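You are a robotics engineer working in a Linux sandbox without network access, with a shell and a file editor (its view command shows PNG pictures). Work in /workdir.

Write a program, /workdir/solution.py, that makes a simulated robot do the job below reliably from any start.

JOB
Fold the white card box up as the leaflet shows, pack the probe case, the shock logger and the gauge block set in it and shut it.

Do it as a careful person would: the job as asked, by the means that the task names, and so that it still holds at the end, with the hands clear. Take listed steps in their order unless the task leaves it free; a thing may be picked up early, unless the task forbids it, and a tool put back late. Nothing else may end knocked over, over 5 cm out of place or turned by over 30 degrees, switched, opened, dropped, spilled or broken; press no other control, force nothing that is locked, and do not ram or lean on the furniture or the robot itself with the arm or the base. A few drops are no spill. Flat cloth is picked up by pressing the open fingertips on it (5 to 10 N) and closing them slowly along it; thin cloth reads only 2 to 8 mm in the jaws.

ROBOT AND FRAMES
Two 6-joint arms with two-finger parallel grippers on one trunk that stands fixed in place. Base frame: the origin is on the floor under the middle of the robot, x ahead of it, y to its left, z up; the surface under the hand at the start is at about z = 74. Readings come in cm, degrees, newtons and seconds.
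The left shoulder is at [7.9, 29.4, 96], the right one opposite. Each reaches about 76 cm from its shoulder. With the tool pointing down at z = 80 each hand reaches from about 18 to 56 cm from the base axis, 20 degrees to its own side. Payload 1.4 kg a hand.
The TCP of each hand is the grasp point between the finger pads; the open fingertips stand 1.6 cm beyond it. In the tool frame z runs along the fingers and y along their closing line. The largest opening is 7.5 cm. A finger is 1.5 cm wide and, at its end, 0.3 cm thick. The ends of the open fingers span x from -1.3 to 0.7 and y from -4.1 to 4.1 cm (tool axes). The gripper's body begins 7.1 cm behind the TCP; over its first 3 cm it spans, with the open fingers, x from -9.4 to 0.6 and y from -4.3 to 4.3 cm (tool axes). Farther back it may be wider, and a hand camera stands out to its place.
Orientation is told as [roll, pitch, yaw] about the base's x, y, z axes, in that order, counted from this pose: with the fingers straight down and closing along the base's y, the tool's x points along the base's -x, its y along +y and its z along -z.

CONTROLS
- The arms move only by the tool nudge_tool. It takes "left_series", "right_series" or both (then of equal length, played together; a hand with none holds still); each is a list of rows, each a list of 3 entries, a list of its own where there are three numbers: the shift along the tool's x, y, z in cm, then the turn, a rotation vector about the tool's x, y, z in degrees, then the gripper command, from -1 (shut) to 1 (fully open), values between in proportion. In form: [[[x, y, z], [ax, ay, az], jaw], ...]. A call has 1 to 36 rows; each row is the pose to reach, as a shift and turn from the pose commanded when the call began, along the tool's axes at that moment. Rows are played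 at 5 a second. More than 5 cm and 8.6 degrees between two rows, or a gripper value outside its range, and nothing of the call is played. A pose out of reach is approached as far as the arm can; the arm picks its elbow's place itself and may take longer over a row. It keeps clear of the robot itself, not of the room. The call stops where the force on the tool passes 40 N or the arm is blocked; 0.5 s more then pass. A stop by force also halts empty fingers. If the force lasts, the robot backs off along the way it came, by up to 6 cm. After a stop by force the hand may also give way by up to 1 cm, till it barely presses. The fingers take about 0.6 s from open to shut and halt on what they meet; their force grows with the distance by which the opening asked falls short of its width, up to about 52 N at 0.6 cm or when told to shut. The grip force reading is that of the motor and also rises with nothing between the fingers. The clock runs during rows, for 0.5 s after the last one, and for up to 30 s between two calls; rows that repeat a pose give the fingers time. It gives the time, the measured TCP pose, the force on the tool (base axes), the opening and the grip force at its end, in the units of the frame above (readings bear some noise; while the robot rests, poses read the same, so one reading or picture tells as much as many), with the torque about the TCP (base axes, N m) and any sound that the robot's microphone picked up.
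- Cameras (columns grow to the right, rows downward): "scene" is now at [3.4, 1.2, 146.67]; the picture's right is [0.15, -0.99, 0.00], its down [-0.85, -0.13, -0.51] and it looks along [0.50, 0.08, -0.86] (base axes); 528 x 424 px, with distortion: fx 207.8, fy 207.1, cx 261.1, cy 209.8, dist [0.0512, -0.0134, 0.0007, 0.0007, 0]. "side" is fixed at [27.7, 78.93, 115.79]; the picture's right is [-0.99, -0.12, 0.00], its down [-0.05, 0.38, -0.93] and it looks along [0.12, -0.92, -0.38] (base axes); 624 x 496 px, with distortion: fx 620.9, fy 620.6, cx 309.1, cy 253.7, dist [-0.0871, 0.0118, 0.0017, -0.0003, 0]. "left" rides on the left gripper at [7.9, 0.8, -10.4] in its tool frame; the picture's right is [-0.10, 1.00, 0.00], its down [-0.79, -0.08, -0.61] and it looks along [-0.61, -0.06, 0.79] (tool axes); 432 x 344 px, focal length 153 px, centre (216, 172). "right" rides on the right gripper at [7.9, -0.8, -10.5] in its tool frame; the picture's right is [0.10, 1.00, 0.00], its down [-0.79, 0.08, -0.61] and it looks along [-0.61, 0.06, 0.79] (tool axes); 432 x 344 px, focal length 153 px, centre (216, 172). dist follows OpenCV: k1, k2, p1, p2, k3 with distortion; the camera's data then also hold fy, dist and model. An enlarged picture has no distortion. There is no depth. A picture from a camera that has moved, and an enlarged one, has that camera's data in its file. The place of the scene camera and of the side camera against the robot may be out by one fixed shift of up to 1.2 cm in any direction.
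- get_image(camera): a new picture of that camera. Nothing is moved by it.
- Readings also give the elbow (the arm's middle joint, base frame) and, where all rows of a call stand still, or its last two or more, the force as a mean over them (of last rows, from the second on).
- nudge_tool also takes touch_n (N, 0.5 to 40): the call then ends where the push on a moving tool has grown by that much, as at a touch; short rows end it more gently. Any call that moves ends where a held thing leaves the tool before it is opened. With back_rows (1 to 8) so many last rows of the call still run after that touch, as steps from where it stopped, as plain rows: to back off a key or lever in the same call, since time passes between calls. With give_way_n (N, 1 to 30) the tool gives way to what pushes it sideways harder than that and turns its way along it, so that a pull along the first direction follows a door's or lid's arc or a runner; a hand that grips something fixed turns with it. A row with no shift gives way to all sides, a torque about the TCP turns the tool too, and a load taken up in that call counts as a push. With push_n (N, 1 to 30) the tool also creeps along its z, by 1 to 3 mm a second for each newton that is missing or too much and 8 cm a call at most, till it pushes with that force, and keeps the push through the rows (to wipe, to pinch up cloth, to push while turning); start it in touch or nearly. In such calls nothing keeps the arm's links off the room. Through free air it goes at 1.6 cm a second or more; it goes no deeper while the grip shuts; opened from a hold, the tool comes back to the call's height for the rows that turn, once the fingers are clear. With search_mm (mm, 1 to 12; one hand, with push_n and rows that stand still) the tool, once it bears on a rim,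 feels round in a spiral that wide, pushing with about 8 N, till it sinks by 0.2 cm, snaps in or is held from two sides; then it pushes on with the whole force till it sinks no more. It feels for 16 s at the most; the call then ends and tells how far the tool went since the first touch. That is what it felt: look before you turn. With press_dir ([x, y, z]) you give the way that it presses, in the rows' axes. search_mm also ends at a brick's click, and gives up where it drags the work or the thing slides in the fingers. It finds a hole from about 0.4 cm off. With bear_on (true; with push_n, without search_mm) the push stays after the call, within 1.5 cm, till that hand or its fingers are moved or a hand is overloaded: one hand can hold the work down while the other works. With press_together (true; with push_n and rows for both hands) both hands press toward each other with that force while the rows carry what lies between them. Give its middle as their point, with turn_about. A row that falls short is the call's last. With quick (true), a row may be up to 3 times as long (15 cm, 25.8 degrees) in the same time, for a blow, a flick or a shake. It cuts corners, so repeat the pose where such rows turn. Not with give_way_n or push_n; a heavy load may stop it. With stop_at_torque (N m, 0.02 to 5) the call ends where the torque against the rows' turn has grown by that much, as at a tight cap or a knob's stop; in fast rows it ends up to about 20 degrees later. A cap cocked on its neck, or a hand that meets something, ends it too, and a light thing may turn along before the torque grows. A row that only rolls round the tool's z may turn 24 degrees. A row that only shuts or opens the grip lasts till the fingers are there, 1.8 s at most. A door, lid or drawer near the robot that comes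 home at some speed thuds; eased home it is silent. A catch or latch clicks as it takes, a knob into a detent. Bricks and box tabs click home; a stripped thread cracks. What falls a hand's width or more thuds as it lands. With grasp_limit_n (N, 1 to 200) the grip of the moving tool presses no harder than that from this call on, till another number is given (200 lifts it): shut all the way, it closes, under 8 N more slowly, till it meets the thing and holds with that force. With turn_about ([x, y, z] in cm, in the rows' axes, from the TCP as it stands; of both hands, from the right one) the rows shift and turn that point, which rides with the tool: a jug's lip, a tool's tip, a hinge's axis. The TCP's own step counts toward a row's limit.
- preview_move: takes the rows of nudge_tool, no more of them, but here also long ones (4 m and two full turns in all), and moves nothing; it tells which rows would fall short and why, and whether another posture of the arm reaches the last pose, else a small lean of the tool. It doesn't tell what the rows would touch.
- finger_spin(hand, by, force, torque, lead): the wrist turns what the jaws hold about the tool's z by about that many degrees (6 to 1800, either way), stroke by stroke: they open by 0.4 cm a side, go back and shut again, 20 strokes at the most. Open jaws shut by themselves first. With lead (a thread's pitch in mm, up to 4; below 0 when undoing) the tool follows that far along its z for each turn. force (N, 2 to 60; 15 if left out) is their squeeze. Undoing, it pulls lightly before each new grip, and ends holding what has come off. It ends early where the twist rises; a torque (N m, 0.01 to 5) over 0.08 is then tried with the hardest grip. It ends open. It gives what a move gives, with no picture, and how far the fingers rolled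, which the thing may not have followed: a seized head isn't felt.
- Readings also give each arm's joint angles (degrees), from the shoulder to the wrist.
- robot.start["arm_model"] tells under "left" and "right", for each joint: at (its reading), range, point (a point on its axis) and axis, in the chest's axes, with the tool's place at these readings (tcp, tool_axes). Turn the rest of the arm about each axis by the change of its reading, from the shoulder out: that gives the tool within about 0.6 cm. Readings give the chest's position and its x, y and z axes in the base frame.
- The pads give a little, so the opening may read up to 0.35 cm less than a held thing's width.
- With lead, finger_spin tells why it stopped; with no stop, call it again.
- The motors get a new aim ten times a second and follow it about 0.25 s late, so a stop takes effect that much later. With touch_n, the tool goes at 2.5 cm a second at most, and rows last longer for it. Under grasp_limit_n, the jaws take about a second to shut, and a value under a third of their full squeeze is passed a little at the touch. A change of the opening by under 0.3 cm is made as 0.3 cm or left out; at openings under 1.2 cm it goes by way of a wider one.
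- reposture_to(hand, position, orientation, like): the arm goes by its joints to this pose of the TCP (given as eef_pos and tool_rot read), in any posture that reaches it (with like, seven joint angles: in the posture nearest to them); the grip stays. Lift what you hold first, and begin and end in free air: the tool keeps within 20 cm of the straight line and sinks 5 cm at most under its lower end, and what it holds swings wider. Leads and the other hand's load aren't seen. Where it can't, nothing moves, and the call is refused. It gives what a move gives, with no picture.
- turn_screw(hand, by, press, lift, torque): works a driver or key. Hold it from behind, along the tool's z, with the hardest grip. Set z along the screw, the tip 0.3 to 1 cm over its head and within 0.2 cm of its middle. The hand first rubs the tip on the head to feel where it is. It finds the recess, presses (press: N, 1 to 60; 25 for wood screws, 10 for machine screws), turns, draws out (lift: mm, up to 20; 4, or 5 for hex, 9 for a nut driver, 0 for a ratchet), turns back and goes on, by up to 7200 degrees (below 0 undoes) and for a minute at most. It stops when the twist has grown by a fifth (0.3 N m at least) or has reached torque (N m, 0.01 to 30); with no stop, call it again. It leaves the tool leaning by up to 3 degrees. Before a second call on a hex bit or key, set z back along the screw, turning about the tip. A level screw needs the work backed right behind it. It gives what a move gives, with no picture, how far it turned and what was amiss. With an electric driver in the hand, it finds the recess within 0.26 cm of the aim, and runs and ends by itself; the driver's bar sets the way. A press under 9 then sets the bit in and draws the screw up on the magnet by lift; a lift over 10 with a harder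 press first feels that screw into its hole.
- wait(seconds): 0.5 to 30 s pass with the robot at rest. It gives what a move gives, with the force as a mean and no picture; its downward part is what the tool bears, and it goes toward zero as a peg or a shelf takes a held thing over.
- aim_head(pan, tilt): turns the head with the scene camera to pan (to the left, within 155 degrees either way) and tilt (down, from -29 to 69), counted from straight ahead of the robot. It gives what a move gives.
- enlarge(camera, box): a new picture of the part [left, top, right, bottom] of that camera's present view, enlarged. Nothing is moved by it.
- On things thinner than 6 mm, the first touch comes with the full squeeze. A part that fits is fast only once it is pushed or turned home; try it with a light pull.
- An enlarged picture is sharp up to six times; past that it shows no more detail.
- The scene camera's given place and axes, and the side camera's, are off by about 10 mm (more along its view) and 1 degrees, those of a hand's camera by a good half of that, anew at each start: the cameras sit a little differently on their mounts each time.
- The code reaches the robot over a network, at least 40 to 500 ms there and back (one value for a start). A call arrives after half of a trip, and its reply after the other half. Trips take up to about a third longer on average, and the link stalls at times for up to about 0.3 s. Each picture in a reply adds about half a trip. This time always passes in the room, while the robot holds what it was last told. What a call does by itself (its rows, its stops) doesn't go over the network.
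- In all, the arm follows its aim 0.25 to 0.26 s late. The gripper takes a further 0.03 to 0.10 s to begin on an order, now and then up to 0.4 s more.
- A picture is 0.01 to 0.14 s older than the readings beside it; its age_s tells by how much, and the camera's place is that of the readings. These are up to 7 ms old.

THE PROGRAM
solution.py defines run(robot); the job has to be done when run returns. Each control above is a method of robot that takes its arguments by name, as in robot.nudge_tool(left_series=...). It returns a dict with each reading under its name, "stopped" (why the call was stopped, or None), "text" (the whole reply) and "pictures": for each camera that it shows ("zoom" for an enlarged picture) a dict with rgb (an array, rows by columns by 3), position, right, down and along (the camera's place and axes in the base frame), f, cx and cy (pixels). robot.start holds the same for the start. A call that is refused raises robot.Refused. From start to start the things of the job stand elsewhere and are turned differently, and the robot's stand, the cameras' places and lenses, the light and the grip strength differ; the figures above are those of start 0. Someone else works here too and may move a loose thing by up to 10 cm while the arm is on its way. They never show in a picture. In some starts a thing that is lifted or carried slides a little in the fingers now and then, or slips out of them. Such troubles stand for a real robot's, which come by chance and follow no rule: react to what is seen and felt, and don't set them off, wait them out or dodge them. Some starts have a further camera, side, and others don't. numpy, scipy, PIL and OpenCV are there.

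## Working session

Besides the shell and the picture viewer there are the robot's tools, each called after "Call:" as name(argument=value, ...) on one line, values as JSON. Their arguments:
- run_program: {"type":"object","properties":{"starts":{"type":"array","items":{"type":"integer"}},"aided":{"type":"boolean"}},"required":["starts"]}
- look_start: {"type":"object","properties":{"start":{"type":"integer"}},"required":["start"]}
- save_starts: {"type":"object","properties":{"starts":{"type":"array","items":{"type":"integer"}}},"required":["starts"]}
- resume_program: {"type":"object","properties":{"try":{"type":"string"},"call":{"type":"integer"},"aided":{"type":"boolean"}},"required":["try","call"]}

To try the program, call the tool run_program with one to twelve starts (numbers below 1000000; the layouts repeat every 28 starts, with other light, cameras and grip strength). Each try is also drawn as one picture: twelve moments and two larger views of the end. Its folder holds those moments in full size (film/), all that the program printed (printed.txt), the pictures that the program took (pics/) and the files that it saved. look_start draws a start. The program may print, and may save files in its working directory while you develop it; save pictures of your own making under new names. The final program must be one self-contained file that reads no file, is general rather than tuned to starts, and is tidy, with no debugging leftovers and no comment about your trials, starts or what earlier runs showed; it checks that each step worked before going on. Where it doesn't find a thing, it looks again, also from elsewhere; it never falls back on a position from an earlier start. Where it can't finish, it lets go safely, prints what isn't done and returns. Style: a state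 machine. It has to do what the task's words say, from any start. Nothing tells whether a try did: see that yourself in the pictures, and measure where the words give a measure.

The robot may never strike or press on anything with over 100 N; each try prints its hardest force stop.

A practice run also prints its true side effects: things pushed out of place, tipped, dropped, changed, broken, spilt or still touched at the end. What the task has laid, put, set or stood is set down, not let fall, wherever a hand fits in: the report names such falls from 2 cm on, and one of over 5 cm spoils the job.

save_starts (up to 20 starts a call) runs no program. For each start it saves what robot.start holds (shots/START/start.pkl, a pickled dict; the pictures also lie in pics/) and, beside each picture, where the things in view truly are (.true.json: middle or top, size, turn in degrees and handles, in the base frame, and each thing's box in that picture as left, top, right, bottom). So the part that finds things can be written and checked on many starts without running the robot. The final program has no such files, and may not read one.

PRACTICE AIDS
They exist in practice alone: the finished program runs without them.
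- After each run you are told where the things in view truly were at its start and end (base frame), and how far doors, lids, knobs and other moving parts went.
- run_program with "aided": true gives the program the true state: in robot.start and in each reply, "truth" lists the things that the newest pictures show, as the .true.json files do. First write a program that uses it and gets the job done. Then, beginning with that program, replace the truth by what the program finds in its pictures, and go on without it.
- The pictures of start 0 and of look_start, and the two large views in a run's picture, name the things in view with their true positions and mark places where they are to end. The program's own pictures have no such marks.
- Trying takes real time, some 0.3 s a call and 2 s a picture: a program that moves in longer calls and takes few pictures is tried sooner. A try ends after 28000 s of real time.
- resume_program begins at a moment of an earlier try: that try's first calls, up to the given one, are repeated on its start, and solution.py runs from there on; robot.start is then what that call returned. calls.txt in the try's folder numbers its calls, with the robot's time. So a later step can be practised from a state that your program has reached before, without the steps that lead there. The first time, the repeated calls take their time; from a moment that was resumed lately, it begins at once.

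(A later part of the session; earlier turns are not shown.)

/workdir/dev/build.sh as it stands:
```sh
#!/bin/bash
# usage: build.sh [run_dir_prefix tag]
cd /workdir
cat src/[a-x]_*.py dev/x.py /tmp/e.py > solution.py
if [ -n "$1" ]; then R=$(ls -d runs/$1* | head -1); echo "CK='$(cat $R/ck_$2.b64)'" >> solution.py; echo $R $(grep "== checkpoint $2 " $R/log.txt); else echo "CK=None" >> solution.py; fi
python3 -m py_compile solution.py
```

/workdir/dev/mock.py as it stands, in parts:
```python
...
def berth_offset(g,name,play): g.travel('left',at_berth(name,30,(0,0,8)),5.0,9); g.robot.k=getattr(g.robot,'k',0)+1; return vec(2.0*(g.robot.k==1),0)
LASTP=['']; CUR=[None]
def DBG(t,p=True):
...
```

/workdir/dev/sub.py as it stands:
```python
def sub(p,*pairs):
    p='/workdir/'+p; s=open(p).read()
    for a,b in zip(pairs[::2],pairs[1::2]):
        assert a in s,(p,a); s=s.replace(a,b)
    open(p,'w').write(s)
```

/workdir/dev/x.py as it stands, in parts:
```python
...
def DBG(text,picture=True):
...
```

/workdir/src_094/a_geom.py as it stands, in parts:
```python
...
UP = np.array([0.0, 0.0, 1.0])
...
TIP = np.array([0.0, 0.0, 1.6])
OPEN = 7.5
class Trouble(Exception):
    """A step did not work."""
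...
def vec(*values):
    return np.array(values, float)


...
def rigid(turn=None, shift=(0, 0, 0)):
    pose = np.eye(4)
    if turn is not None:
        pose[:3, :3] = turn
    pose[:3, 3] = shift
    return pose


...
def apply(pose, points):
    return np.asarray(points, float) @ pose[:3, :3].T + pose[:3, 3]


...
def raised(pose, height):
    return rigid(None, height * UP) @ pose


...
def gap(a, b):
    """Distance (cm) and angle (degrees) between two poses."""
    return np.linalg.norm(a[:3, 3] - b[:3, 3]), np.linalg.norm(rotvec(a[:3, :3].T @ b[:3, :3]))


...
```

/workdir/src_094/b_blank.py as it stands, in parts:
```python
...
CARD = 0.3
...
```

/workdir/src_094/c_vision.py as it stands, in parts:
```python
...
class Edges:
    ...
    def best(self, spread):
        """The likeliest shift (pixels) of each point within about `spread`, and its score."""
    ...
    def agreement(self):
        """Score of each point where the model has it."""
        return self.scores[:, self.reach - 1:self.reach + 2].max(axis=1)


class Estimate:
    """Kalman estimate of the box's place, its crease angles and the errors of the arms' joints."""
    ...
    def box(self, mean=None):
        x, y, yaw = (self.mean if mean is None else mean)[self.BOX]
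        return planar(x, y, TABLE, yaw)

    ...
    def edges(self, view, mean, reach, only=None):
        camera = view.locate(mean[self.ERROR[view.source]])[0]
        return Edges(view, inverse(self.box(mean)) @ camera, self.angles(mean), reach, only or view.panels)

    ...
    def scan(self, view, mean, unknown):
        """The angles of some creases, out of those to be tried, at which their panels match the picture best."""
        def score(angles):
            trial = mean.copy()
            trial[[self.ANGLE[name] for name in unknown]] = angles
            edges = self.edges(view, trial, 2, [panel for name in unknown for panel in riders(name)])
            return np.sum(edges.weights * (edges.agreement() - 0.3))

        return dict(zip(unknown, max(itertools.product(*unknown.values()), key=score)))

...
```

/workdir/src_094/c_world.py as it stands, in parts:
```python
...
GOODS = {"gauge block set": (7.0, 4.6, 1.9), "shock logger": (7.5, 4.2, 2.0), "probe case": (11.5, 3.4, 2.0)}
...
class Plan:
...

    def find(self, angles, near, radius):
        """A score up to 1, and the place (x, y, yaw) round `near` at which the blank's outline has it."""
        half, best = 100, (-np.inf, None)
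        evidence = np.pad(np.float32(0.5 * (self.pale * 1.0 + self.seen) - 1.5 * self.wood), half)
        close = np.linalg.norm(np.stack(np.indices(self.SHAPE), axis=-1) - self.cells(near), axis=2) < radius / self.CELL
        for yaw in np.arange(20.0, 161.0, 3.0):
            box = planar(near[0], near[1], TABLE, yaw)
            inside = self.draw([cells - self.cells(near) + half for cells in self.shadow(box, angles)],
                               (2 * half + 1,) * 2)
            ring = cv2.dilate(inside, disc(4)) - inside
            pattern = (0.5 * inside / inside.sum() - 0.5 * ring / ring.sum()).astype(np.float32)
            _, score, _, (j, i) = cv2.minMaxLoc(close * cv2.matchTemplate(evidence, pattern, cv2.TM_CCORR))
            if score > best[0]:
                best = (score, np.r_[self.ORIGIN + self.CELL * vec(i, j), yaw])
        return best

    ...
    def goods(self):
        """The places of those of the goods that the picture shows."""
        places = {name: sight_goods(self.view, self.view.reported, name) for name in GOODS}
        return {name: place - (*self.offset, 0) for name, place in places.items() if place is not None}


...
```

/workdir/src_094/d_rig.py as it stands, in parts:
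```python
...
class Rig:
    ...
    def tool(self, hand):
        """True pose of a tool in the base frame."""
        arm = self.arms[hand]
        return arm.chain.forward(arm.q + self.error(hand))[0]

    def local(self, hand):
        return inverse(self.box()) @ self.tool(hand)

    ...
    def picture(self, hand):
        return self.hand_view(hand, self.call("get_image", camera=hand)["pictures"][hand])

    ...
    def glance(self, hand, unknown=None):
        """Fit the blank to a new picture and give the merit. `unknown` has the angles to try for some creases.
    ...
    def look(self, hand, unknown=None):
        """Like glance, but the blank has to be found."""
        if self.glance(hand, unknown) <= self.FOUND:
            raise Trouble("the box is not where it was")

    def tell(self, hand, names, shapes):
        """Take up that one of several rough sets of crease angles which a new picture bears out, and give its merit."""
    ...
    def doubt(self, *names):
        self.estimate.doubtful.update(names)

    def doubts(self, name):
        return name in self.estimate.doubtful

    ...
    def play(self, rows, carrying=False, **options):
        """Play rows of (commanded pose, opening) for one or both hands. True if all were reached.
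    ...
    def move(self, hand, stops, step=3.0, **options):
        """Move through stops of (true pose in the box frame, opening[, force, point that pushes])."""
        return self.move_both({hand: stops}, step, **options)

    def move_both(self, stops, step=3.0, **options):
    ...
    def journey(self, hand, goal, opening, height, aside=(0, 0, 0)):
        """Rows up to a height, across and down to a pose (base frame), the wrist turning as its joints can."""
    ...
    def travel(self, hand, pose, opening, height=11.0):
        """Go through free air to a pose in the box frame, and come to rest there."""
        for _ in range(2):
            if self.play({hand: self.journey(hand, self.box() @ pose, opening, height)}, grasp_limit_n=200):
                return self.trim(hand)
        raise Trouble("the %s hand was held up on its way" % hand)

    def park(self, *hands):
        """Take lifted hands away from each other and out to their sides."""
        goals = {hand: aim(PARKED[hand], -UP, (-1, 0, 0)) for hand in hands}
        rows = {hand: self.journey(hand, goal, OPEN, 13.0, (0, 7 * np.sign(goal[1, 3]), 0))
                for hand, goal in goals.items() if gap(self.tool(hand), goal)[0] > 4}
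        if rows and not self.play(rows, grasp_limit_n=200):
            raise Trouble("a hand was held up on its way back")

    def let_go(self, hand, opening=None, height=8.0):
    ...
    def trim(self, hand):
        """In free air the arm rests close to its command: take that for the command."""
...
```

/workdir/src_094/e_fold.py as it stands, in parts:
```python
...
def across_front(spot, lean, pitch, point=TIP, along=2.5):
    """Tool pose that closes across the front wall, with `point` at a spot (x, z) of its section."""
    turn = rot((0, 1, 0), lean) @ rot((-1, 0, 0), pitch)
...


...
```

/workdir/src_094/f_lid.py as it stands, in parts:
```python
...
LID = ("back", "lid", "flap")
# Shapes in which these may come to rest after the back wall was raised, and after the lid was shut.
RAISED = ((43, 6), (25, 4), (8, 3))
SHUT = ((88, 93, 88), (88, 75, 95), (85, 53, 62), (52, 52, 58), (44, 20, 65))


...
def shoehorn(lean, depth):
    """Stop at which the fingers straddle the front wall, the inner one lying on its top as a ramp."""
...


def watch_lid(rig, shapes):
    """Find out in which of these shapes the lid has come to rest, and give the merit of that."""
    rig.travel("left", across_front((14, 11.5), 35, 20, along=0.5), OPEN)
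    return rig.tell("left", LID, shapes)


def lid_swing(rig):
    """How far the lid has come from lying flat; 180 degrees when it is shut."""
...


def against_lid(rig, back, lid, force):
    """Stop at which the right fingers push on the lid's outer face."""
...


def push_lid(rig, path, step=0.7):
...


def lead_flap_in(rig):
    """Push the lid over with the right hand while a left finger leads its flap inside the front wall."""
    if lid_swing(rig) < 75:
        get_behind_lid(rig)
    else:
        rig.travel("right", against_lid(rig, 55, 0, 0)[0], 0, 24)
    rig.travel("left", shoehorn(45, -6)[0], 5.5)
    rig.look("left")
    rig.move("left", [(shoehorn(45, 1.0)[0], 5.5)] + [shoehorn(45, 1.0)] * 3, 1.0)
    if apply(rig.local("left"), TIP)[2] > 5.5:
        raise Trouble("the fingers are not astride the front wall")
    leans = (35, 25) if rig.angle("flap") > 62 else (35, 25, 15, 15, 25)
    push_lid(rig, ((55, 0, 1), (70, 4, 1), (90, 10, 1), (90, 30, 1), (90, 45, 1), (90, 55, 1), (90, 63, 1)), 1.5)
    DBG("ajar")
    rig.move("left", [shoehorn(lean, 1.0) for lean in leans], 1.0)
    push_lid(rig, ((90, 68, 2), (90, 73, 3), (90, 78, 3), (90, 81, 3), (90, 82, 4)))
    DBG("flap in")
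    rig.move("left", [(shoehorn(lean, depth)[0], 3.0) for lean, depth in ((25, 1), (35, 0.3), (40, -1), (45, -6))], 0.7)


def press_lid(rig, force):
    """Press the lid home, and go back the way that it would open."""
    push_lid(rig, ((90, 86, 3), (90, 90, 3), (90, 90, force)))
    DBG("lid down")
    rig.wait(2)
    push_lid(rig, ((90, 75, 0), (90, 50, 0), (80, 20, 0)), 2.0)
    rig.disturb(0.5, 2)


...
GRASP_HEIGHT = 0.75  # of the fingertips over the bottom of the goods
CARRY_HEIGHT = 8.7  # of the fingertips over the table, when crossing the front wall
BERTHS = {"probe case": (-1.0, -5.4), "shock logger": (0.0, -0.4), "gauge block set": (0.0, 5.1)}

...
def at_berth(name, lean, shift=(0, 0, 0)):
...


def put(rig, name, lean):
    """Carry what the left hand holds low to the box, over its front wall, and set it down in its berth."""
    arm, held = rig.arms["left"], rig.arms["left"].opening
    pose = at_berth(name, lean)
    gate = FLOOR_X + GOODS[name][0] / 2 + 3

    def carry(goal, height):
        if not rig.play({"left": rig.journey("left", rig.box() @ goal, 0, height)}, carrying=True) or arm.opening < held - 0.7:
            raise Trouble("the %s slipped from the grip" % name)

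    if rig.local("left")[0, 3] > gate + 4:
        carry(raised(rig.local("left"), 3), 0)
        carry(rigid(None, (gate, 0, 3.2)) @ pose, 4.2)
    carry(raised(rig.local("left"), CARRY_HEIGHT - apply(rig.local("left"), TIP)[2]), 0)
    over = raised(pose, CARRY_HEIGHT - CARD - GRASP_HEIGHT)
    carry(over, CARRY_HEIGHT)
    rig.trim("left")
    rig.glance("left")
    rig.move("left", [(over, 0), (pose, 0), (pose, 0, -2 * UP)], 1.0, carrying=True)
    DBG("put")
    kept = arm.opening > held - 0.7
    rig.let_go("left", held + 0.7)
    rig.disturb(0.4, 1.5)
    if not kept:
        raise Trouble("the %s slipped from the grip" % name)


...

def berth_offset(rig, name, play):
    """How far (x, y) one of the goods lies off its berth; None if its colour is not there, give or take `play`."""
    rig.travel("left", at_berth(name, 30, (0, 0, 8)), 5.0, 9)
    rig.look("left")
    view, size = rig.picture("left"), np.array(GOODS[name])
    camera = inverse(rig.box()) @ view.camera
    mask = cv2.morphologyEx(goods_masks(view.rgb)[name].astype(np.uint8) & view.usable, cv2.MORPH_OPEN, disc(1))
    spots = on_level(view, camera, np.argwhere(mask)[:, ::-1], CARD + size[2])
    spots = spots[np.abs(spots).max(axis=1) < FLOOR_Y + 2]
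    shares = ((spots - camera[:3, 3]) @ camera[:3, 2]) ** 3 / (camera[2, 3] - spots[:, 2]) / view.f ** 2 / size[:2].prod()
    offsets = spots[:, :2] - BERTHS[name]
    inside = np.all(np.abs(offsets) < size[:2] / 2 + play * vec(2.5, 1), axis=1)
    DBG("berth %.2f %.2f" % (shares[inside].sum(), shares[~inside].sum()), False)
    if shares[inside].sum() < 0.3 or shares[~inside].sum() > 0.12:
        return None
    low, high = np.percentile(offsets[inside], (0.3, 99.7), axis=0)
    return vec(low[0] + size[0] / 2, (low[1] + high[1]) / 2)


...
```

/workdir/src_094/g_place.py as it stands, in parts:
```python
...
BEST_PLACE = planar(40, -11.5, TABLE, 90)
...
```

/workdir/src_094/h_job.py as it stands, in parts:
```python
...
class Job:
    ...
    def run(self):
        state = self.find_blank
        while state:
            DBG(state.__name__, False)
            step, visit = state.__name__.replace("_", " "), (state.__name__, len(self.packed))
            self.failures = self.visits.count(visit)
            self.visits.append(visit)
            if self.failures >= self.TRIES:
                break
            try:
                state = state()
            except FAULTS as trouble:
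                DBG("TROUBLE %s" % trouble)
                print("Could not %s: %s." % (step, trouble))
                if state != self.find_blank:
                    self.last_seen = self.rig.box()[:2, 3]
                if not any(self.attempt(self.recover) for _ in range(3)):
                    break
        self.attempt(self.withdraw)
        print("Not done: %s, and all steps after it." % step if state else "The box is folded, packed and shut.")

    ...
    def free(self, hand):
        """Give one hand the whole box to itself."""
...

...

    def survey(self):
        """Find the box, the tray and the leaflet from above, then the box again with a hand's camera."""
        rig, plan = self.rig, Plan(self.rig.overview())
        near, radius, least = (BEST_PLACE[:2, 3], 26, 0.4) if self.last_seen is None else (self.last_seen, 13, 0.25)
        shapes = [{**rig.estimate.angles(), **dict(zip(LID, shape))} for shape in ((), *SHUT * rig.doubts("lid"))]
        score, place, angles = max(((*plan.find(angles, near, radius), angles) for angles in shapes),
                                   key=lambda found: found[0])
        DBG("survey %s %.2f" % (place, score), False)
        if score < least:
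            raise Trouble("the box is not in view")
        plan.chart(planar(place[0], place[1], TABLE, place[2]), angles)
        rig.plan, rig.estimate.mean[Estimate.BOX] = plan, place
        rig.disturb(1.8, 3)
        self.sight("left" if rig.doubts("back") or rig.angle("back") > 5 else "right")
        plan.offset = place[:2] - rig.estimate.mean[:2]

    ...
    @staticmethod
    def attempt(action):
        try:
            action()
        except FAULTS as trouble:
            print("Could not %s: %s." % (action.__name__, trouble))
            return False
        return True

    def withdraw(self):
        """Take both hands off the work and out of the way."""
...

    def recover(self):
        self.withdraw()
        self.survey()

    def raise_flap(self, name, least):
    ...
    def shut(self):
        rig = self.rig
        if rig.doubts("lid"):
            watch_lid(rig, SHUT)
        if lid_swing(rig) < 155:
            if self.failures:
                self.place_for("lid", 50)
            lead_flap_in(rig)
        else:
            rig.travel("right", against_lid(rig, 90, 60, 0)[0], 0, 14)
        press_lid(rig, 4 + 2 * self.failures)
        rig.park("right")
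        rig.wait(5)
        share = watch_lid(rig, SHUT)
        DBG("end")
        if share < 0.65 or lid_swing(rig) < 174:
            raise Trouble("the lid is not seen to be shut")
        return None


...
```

```bash
cd /workdir && export OMP_NUM_THREADS=1 OPENBLAS_NUM_THREADS=1 && cat src/g_place.py && python3 - <<'E'
exec(open('/workdir/dev/sub.py').read())
sub('src/c_vision.py','''        """The angles of some creases, out of those to be tried, at which their panels match the picture best."""
''','''        """The angles of some creases, out of those to be tried, at which their panels match the picture best.

        An ear that is turned in is seen almost edge on and has few edges to show, so it gets a start."""
''','''            return np.sum(edges.weights * (edges.agreement() - 0.3))
''','''            turned_in = any("ear" in name and angle > 70 for name, angle in zip(unknown, angles))
            return np.sum(edges.weights * (edges.agreement() - 0.3)) + 4 * turned_in
''')
sub('src/c_world.py','''    def find(self, angles, near, radius):''','''    def find(self, angles, near, radius, turn):''','for yaw in np.arange(20.0, 161.0, 3.0):','for yaw in near[2] + np.arange(-turn, turn + 1, 3.0):')
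sub('src/d_rig.py','''        rows = {hand: self.journey(hand, goal, OPEN, 13.0, (0, 7 * np.sign(goal[1, 3]), 0))
                for hand, goal in goals.items() if gap(self.tool(hand), goal)[0] > 4}
        if rows and not self.play(rows, grasp_limit_n=200):
            raise Trouble("a hand was held up on its way back")
''','''        for _ in range(2):
            rows = {hand: self.journey(hand, goal, OPEN, 13.0, (0, 7 * np.sign(goal[1, 3]), 0))
                    for hand, goal in goals.items() if gap(self.tool(hand), goal)[0] > 4}
            if not rows or self.play(rows, grasp_limit_n=200):
                return
        raise Trouble("a hand was held up on its way back")
''')
sub('src/f_lid.py','''# Shapes in which these may come to rest after the back wall was raised, and after the lid was shut.
RAISED = ((43, 6), (25, 4), (8, 3))
SHUT = ((88, 93, 88), (88, 75, 95), (85, 53, 62), (52, 52, 58), (44, 20, 65))
''','''# Shapes in which these may come to rest: with the back wall raised, with the flap inside, with the flap outside.
RAISED = ((43, 6), (25, 4), (8, 3))
SHUT = ((88, 93, 88), (88, 75, 95))
AJAR = ((85, 53, 62), (52, 52, 58), (44, 20, 65))
# Lean and depth of the finger that leads the flap in, and the lid's angle, as it leaves and the lid follows it down.
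FOLLOW = ((25, 1, 82), (33, 0.9, 83), (40, 0.6, 85), (45, 0.2, 88), (45, -0.8, 90))
''','''def watch_lid(rig, shapes):
    """Find out in which of these shapes the lid has come to rest, and give the merit of that."""
    rig.travel("left", across_front((14, 11.5), 35, 20, along=0.5), OPEN)
    return rig.tell("left", LID, shapes)
''','''def watch_lid(rig, shapes=None):
    """Find out in which shape the lid has come to rest, and give the merit of that. A shut box hides its goods."""
    rig.travel("left", across_front((14, 11.5), 35, 20, along=0.5), OPEN)
    return rig.tell("left", LID, shapes or (AJAR if seen_in_box(rig, "shock logger")[1].sum() > 0.3 else SHUT))
''','''    rig.move("left", [(shoehorn(lean, depth)[0], 3.0) for lean, depth in ((25, 1), (35, 0.3), (40, -1), (45, -6))], 0.7)
''','''    path = np.vstack([np.linspace(a, b, 5)[1:] for a, b in zip(FOLLOW, FOLLOW[1:])])
    rig.move_both({"left": [shoehorn(lean, depth) for lean, depth, _ in path],
                   "right": [against_lid(rig, 90, lid, 4) for lid in path[:, 2]]})
    DBG("followed")
    rig.move("left", [shoehorn(45, -6)], 0.7)
''','push_lid(rig, ((90, 86, 3), (90, 90, 3), (90, 90, force)))','push_lid(rig, ((90, 90, 3), (90, 90, force)))',
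'''CARRY_HEIGHT = 8.7  # of the fingertips over the table, when crossing the front wall
''','''SKIM_HEIGHT = 5.2  # of the fingertips over the table, when carrying one of the goods over the others
CARRY_HEIGHT = 8.7  # the same when crossing the front wall, or when the wrist turns far and swings its load
''','''    def carry(goal, height):
        if not rig.play({"left": rig.journey("left", rig.box() @ goal, 0, height)}, carrying=True) or arm.opening < held - 0.7:
            raise Trouble("the %s slipped from the grip" % name)

    if rig.local("left")[0, 3] > gate + 4:
        carry(raised(rig.local("left"), 3), 0)
        carry(rigid(None, (gate, 0, 3.2)) @ pose, 4.2)
    carry(raised(rig.local("left"), CARRY_HEIGHT - apply(rig.local("left"), TIP)[2]), 0)
    over = raised(pose, CARRY_HEIGHT - CARD - GRASP_HEIGHT)
    carry(over, CARRY_HEIGHT)
    rig.trim("left")
    rig.glance("left")
    rig.move("left", [(over, 0), (pose, 0), (pose, 0, -2 * UP)], 1.0, carrying=True)
''','''    def carry(goal, height):
        for stop in (rig.local("left"), goal):
            rows = rig.journey("left", rig.box() @ at_height(stop, height), 0, 0)
            if not rig.play({"left": rows}, carrying=True) or arm.opening < held - 0.7:
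                raise Trouble("the %s slipped from the grip" % name)

    if rig.local("left")[0, 3] > gate + 4:
        carry(rigid(None, (gate, 0, 0)) @ pose, SKIM_HEIGHT if gap(rig.local("left"), pose)[1] < 40 else CARRY_HEIGHT)
    carry(pose, CARRY_HEIGHT)
    rig.trim("left")
    rig.glance("left")
    rig.move("left", [(at_height(pose, CARRY_HEIGHT), 0), (pose, 0), (pose, 0, -2 * UP)], 1.0, carrying=True)
''','''def put(rig, name, lean):
''','''def at_height(pose, height):
    return raised(pose, height - apply(pose, TIP)[2])


def put(rig, name, lean):
''','''def berth_offset(rig, name, play):
    """How far (x, y) one of the goods lies off its berth; None if its colour is not there, give or take `play`."""
    rig.travel("left", at_berth(name, 30, (0, 0, 8)), 5.0, 9)
    rig.look("left")
    view, size = rig.picture("left"), np.array(GOODS[name])
''','''def seen_in_box(rig, name):
    """Spots (x, y) in the box at which the left hand sees the colour of one of the goods, and their shares of its top."""
    view, size = rig.picture("left"), np.array(GOODS[name])
''','''    shares = ((spots - camera[:3, 3]) @ camera[:3, 2]) ** 3 / (camera[2, 3] - spots[:, 2]) / view.f ** 2 / size[:2].prod()
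    offsets = spots[:, :2] - BERTHS[name]
''','''    areas = ((spots - camera[:3, 3]) @ camera[:3, 2]) ** 3 / (camera[2, 3] - spots[:, 2]) / view.f ** 2
    return spots[:, :2], areas / size[:2].prod()


def berth_offset(rig, name, play):
    """How far (x, y) one of the goods lies off its berth; None if its colour is not there, give or take `play`."""
    rig.travel("left", at_berth(name, 30, (0, 0, 8)), 5.0, 9)
    rig.look("left")
    spots, shares = seen_in_box(rig, name)
    offsets, size = spots - BERTHS[name], np.array(GOODS[name])
''')
sub('src/h_job.py','''                    self.last_seen = self.rig.box()[:2, 3]
                if not any(self.attempt(self.recover) for _ in range(3)):''','''                    self.last_seen = self.rig.estimate.mean[Estimate.BOX]
                if not any(self.attempt(self.recover, turn) for turn in (30, 30, 69)):''',
'''    def survey(self):
        """Find the box, the tray and the leaflet from above, then the box again with a hand's camera."""''','''    def survey(self, turn):
        """Find the box (turned by up to so much), the tray and the leaflet from above, then the box from a hand."""''',
'(BEST_PLACE[:2, 3], 26, 0.4)','(vec(*BEST_PLACE[:2, 3], 89), 26, 0.4)','*SHUT * rig.doubts("lid"))','*(SHUT + AJAR) * rig.doubts("lid"))','plan.find(angles, near, radius)','plan.find(angles, near, radius, turn)',
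'''    def attempt(action):
        try:
            action()''','''    def attempt(action, *arguments):
        try:
            action(*arguments)''','''    def recover(self):
        self.withdraw()
        self.survey()''','''    def recover(self, turn):
        self.withdraw()
        self.survey(turn)''','''        self.survey()
        self.free("left")''','''        self.survey(69)
        self.free("left")''','''            watch_lid(rig, SHUT)
        if lid_swing''','''            watch_lid(rig)
        if lid_swing''','share = watch_lid(rig, SHUT)','share = watch_lid(rig)','''        if share < 0.65 or lid_swing(rig) < 174:
''','''        if share < 0.7 or lid_swing(rig) < 174:
            rig.doubt(*LID)
''')
E
cat dev/sub.py; sed -n '/^def raised/,/^def /p' src/a_geom.py
```

```text
# ---------------------------------------------------------------- where the blank has to lie

HOLD_SIDES = on_card(16, 20, 25)
HOLD_FRONT = on_card(-5.5, 180, 37)
HOLD_LID = on_card(2, 0, 33)
BEST_PLACE = planar(40, -11.5, TABLE, 90)


def hand_points(pose, opening):
    return apply(pose, np.vstack(hand_hulls(opening) + WRIST_HULLS))


def stand_clearance(points):
    """How far points (base frame) are from the room that the robot keeps round its own stand."""
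    return np.maximum(points[..., 0] - 20, points[..., 2] - 92)


def tall_clearance(plan, points):
    """How far points (base frame) are from things other than the tray, which lean away as seen from the head."""
    return plan.clearance("tall", points) + 0.45 * (points[..., 2] - TABLE)


def demands(rig, step):
    """The far-flung (hand, pose, opening) of a step, and how much the left and the right arm's posture matter."""
    if step in ("side+", "side-"):
        return Straddle(rig, step).extremes() + [("left", HOLD_SIDES, 6)], (0.3, 0.5)
    if step in EAR_ATTITUDES:
        hand = "left" if step.startswith("front") else "right"
        poses = [(hand, at_ear(rig, step, angle, 1), 0) for angle in (-20, 40, 90, 150)]
        if hand == "left":
            return poses + [("right", HOLD_FRONT, 6)], (0.7, 0.2)
        return poses + [("left", on_front(2), 1)], (0.4, 0.5)
    if step == "top":
        return Straddle(rig, step).extremes(), (0.2, 0.4)
    if step == "front":
        spots = (((19, 1.3), 45), ((4.5, 5), 45), ((7.8, 1.2), -8))
        return [("left", across_front(spot, lean, 20), 4) for spot, lean in spots] + [("right", HOLD_FRONT, 6)], (1.2, 0.2)
    if step in ("wing+", "wing-", "flap"):
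        return Straddle(rig, step).extremes() + [("left", HOLD_LID, 6)], (0.4, 0.6)
    poses = [("right", behind(vec(*spot), lean), 0) for *spot, lean in ((-33, 0, 2.5, 55), (-6, 0, 18, 55), (2, 0, 6, 35))]
    poses += [("left", leaning(vec(0, y, 7), 0, 30, 0), 5) for y in (-5, 5)]
    return poses + [("left", HOLD_LID, 6), ("left", shoehorn(25, 1)[0], 2)], (0.7, 0.5)


def card_points(angles):
    names, points, _ = edge_samples(1.5)
    poses = panel_poses(angles)
    return np.array([apply(poses[name], point) for name, point in zip(names, points)])


def crowding(rig, places, card, hands, margin):
    """For each place (x, y, yaw): by how much the card and the hands would come too near to anything."""
    def placed(points):
        c, s = cosd(places[:, 2:]), sind(places[:, 2:])
        x, y, z = points.T
        return np.stack(np.broadcast_arrays(places[:, :1] + c * x - s * y, places[:, 1:2] + s * x + c * y, z + TABLE), -1)

    plan, both = rig.plan, np.vstack([card, hands])
    floor = np.c_[rectangle(-FLOOR_X, FLOOR_X, -FLOOR_Y, FLOOR_Y), np.zeros(4)]
    rooms = [plan.clearance("tray", placed(both[both[:, 2] < 1.6])) - 0.3,
             tall_clearance(plan, placed(both)) - 0.5,
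             plan.clearance("edge", placed(floor)) - 0.5,
             placed(card)[..., 0] - 12]
    if len(hands):
        rooms.append(stand_clearance(placed(hands)))
    return sum(np.maximum(margin - room.min(axis=1), 0) for room in rooms)


def standing_sides(rig):
    return [name for name in ("side+", "side-") if rig.angle(name) > 68 and not rig.doubts(name)]


def choose_place(rig, step, effort=3.0):
    """A place (x, y, yaw) for the blank during a step that is worth the effort of sliding, or None; and its cost."""
    poses, weights = demands(rig, step)
    card = card_points(rig.estimate.angles())
    hands = np.vstack([hand_points(pose, opening) for _, pose, opening in poses])
    here = rig.estimate.mean[Estimate.BOX]
    yaws, care, toll = (np.arange(66, 109., 3), 1.0, 0.0) if standing_sides(rig) else (here[2:], 0.5, 0.3)

    def costs(places, margin):
        total = 5 * crowding(rig, places, card, hands, margin) + toll * np.linalg.norm(places[:, :2] - here[:2], axis=1)
        for hand, weight in zip(HANDS, weights):
            base = rig.arms[hand].chain.points[0]
            x, y = (base[:2] - places[:, :2]).T
            c, s = cosd(places[:, 2]), sind(places[:, 2])
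            best = apply(inverse(BEST_PLACE), base)
            total += care * weight * np.hypot(c * x + s * y - best[0], c * y - s * x - best[1])
        return total

    def reachable(x, y, yaw):
        return all(rig.reaches(hand, [planar(x, y, TABLE, yaw) @ pose], 2) for hand, pose, _ in poses)

    grid = np.stack(np.meshgrid(np.arange(30, 48.), np.arange(-26, -5.), yaws), -1).reshape(-1, 3)
    goal = next((place for place in grid[np.argsort(costs(grid, 0.8))[:150]] if reachable(*place)), None)
    now, then = costs(np.array([here, here if goal is None else goal]), 0.0)
    now += 0 if reachable(*here) else 100
    DBG("place %s: %s %.1f -> %s %.1f" % (step, here.round(1), now, goal, then), False)
    return (None, now) if goal is None or now < then + effort else (goal, then + effort)


def detour(rig, start, goal):
    """Places along a way from one place to another that keeps clear of the tray and the leaflet."""
    card, shares = card_points(rig.estimate.angles()), np.linspace(0, 1, 9)[1:, None]
    ways = [start + shares * (goal - start) + np.sin(np.pi * shares) * vec(x, y, 0)
            for x in range(-6, 7, 2) for y in range(-6, 7, 2)]
    return min(ways, key=lambda way: crowding(rig, way, card, np.zeros((0, 3)), 0.5).sum()
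               + 0.15 * np.linalg.norm(way[3, :2] - (start + goal)[:2] / 2))


def handle(rig, places, sides):
    """A pose that the right hand can keep through some places, and the side that it is on; else on the flat card."""
    options = [(leaning(vec(*PANELS[side][1], 2.6), 180, lean, 180), side) for side in sides for lean in (0, 15, 30)]
    options = options or [(on_card(x, rig.bearing("right", vec(x, 0, 0))[0] + turn, lean), None)
                          for x in (-1, -21) for turn in (0, 40, -40, 80, -80) for lean in (15, 33)]

    def lack(option):
        taken = [place @ raised(option[0], lift) for place in places for lift in (6, 0)]
        points = np.vstack([hand_points(each, 4.5) for each in taken])
        room = min(stand_clearance(points).min(), tall_clearance(rig.plan, points).min())
        return max(-room, 0) + 100 * (not rig.reaches("right", taken, 1))

    return min(options, key=lack)


def slide(rig, goal, sides):
    """Slide the blank to a place (x, y, yaw): held by one of these sides, or else under the fingertips."""
    start = rig.estimate.mean[Estimate.BOX]
    way = [planar(x, y, TABLE, yaw) for x, y, yaw in (start, *detour(rig, start, goal))]
    pose, side = handle(rig, way[::4], sides)
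    opening, press, lift = (0, 0, 0.3) if side else (4.5, 10, 0)
    rig.travel("right", raised(pose, 6), 4.5)
    rig.look("right")
    if gap(rig.box(), way[0])[0] > 3:
        return
    rig.move("right", [(raised(pose, 1), 4.5), (pose, 4.5)] + [(pose, opening, -press * UP)] * 4, 1.2)
    held, back = rig.local("right"), inverse(rig.box())
    poses = [back @ place @ raised(pose, lift) for place in way]
    rig.move("right", [(b, opening, press * (0.6 * unit((b - a)[:3, 3] + 1e-3) - UP)) for a, b in zip(poses, poses[1:])], 1.0)
    moved = rig.tool("right") @ inverse(held)
    rig.let_go("right", 4.5, 6)
    rig.estimate.mean[Estimate.BOX] = moved[0, 3], moved[1, 3], azimuth_of(moved[:3, 0])
    rig.disturb(0.5 + 0.05 * np.linalg.norm((goal - start)[:2]), 2 + 0.1 * abs(goal[2] - start[2]))
    rig.look("right", side and rig.angle(side) < 84 and {side: range(70, 99, 2)})
def sub(p,*pairs):
    p='/workdir/'+p; s=open(p).read()
    for a,b in zip(pairs[::2],pairs[1::2]):
        assert a in s,(p,a); s=s.replace(a,b)
    open(p,'w').write(s)
def raised(pose, height):
    return rigid(None, height * UP) @ pose


def heading(azimuth):
```

```bash
cd /workdir && export OMP_NUM_THREADS=1 OPENBLAS_NUM_THREADS=1 && sed -i "s/^LASTP=\[''\]/def seen_in_box(g,name): return np.zeros((0,2)),np.zeros(0)\nLASTP=['']/" dev/mock.py && time python3 dev/mock.py 1 27 7 2>&1 | cut -c1-400; cat /tmp/e.py; dev/build.sh
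```

```text
The box is folded, packed and shut.
1 t811 side+(40 -12 90) front(40 -12 90) front(40 -12 90) wing-(40 -14 87) lid(40 -11 90) | fold_front_ears:l stand 0.1 fold_back_ears:r stand 0.7 fold_back_ears:r tall 0.6 9s
The box is folded, packed and shut.
27 t758 side-(40 -15 87) front(40 -12 90) front(40 -12 90) front(40 -12 90) | fold_sides:r stand 0.9 fold_back_ears:r stand 0.7 9s
The box is folded, packed and shut.
7 t771 side+(40 -11 104) side-(40 -12 90) front(40 -12 90) front(40 -12 90) | fold_sides:r tall 1.9 fold_sides:r stand 1.5 fold_front_ears:l stand 0.1 fold_back_ears:r stand 0.7 pack:l tall 0.4 9s
CHEAT=False; STOP=None; Job.TRIES=3; PICS=True
real	0m27.102s
user	0m25.031s
sys	0m2.076s
```

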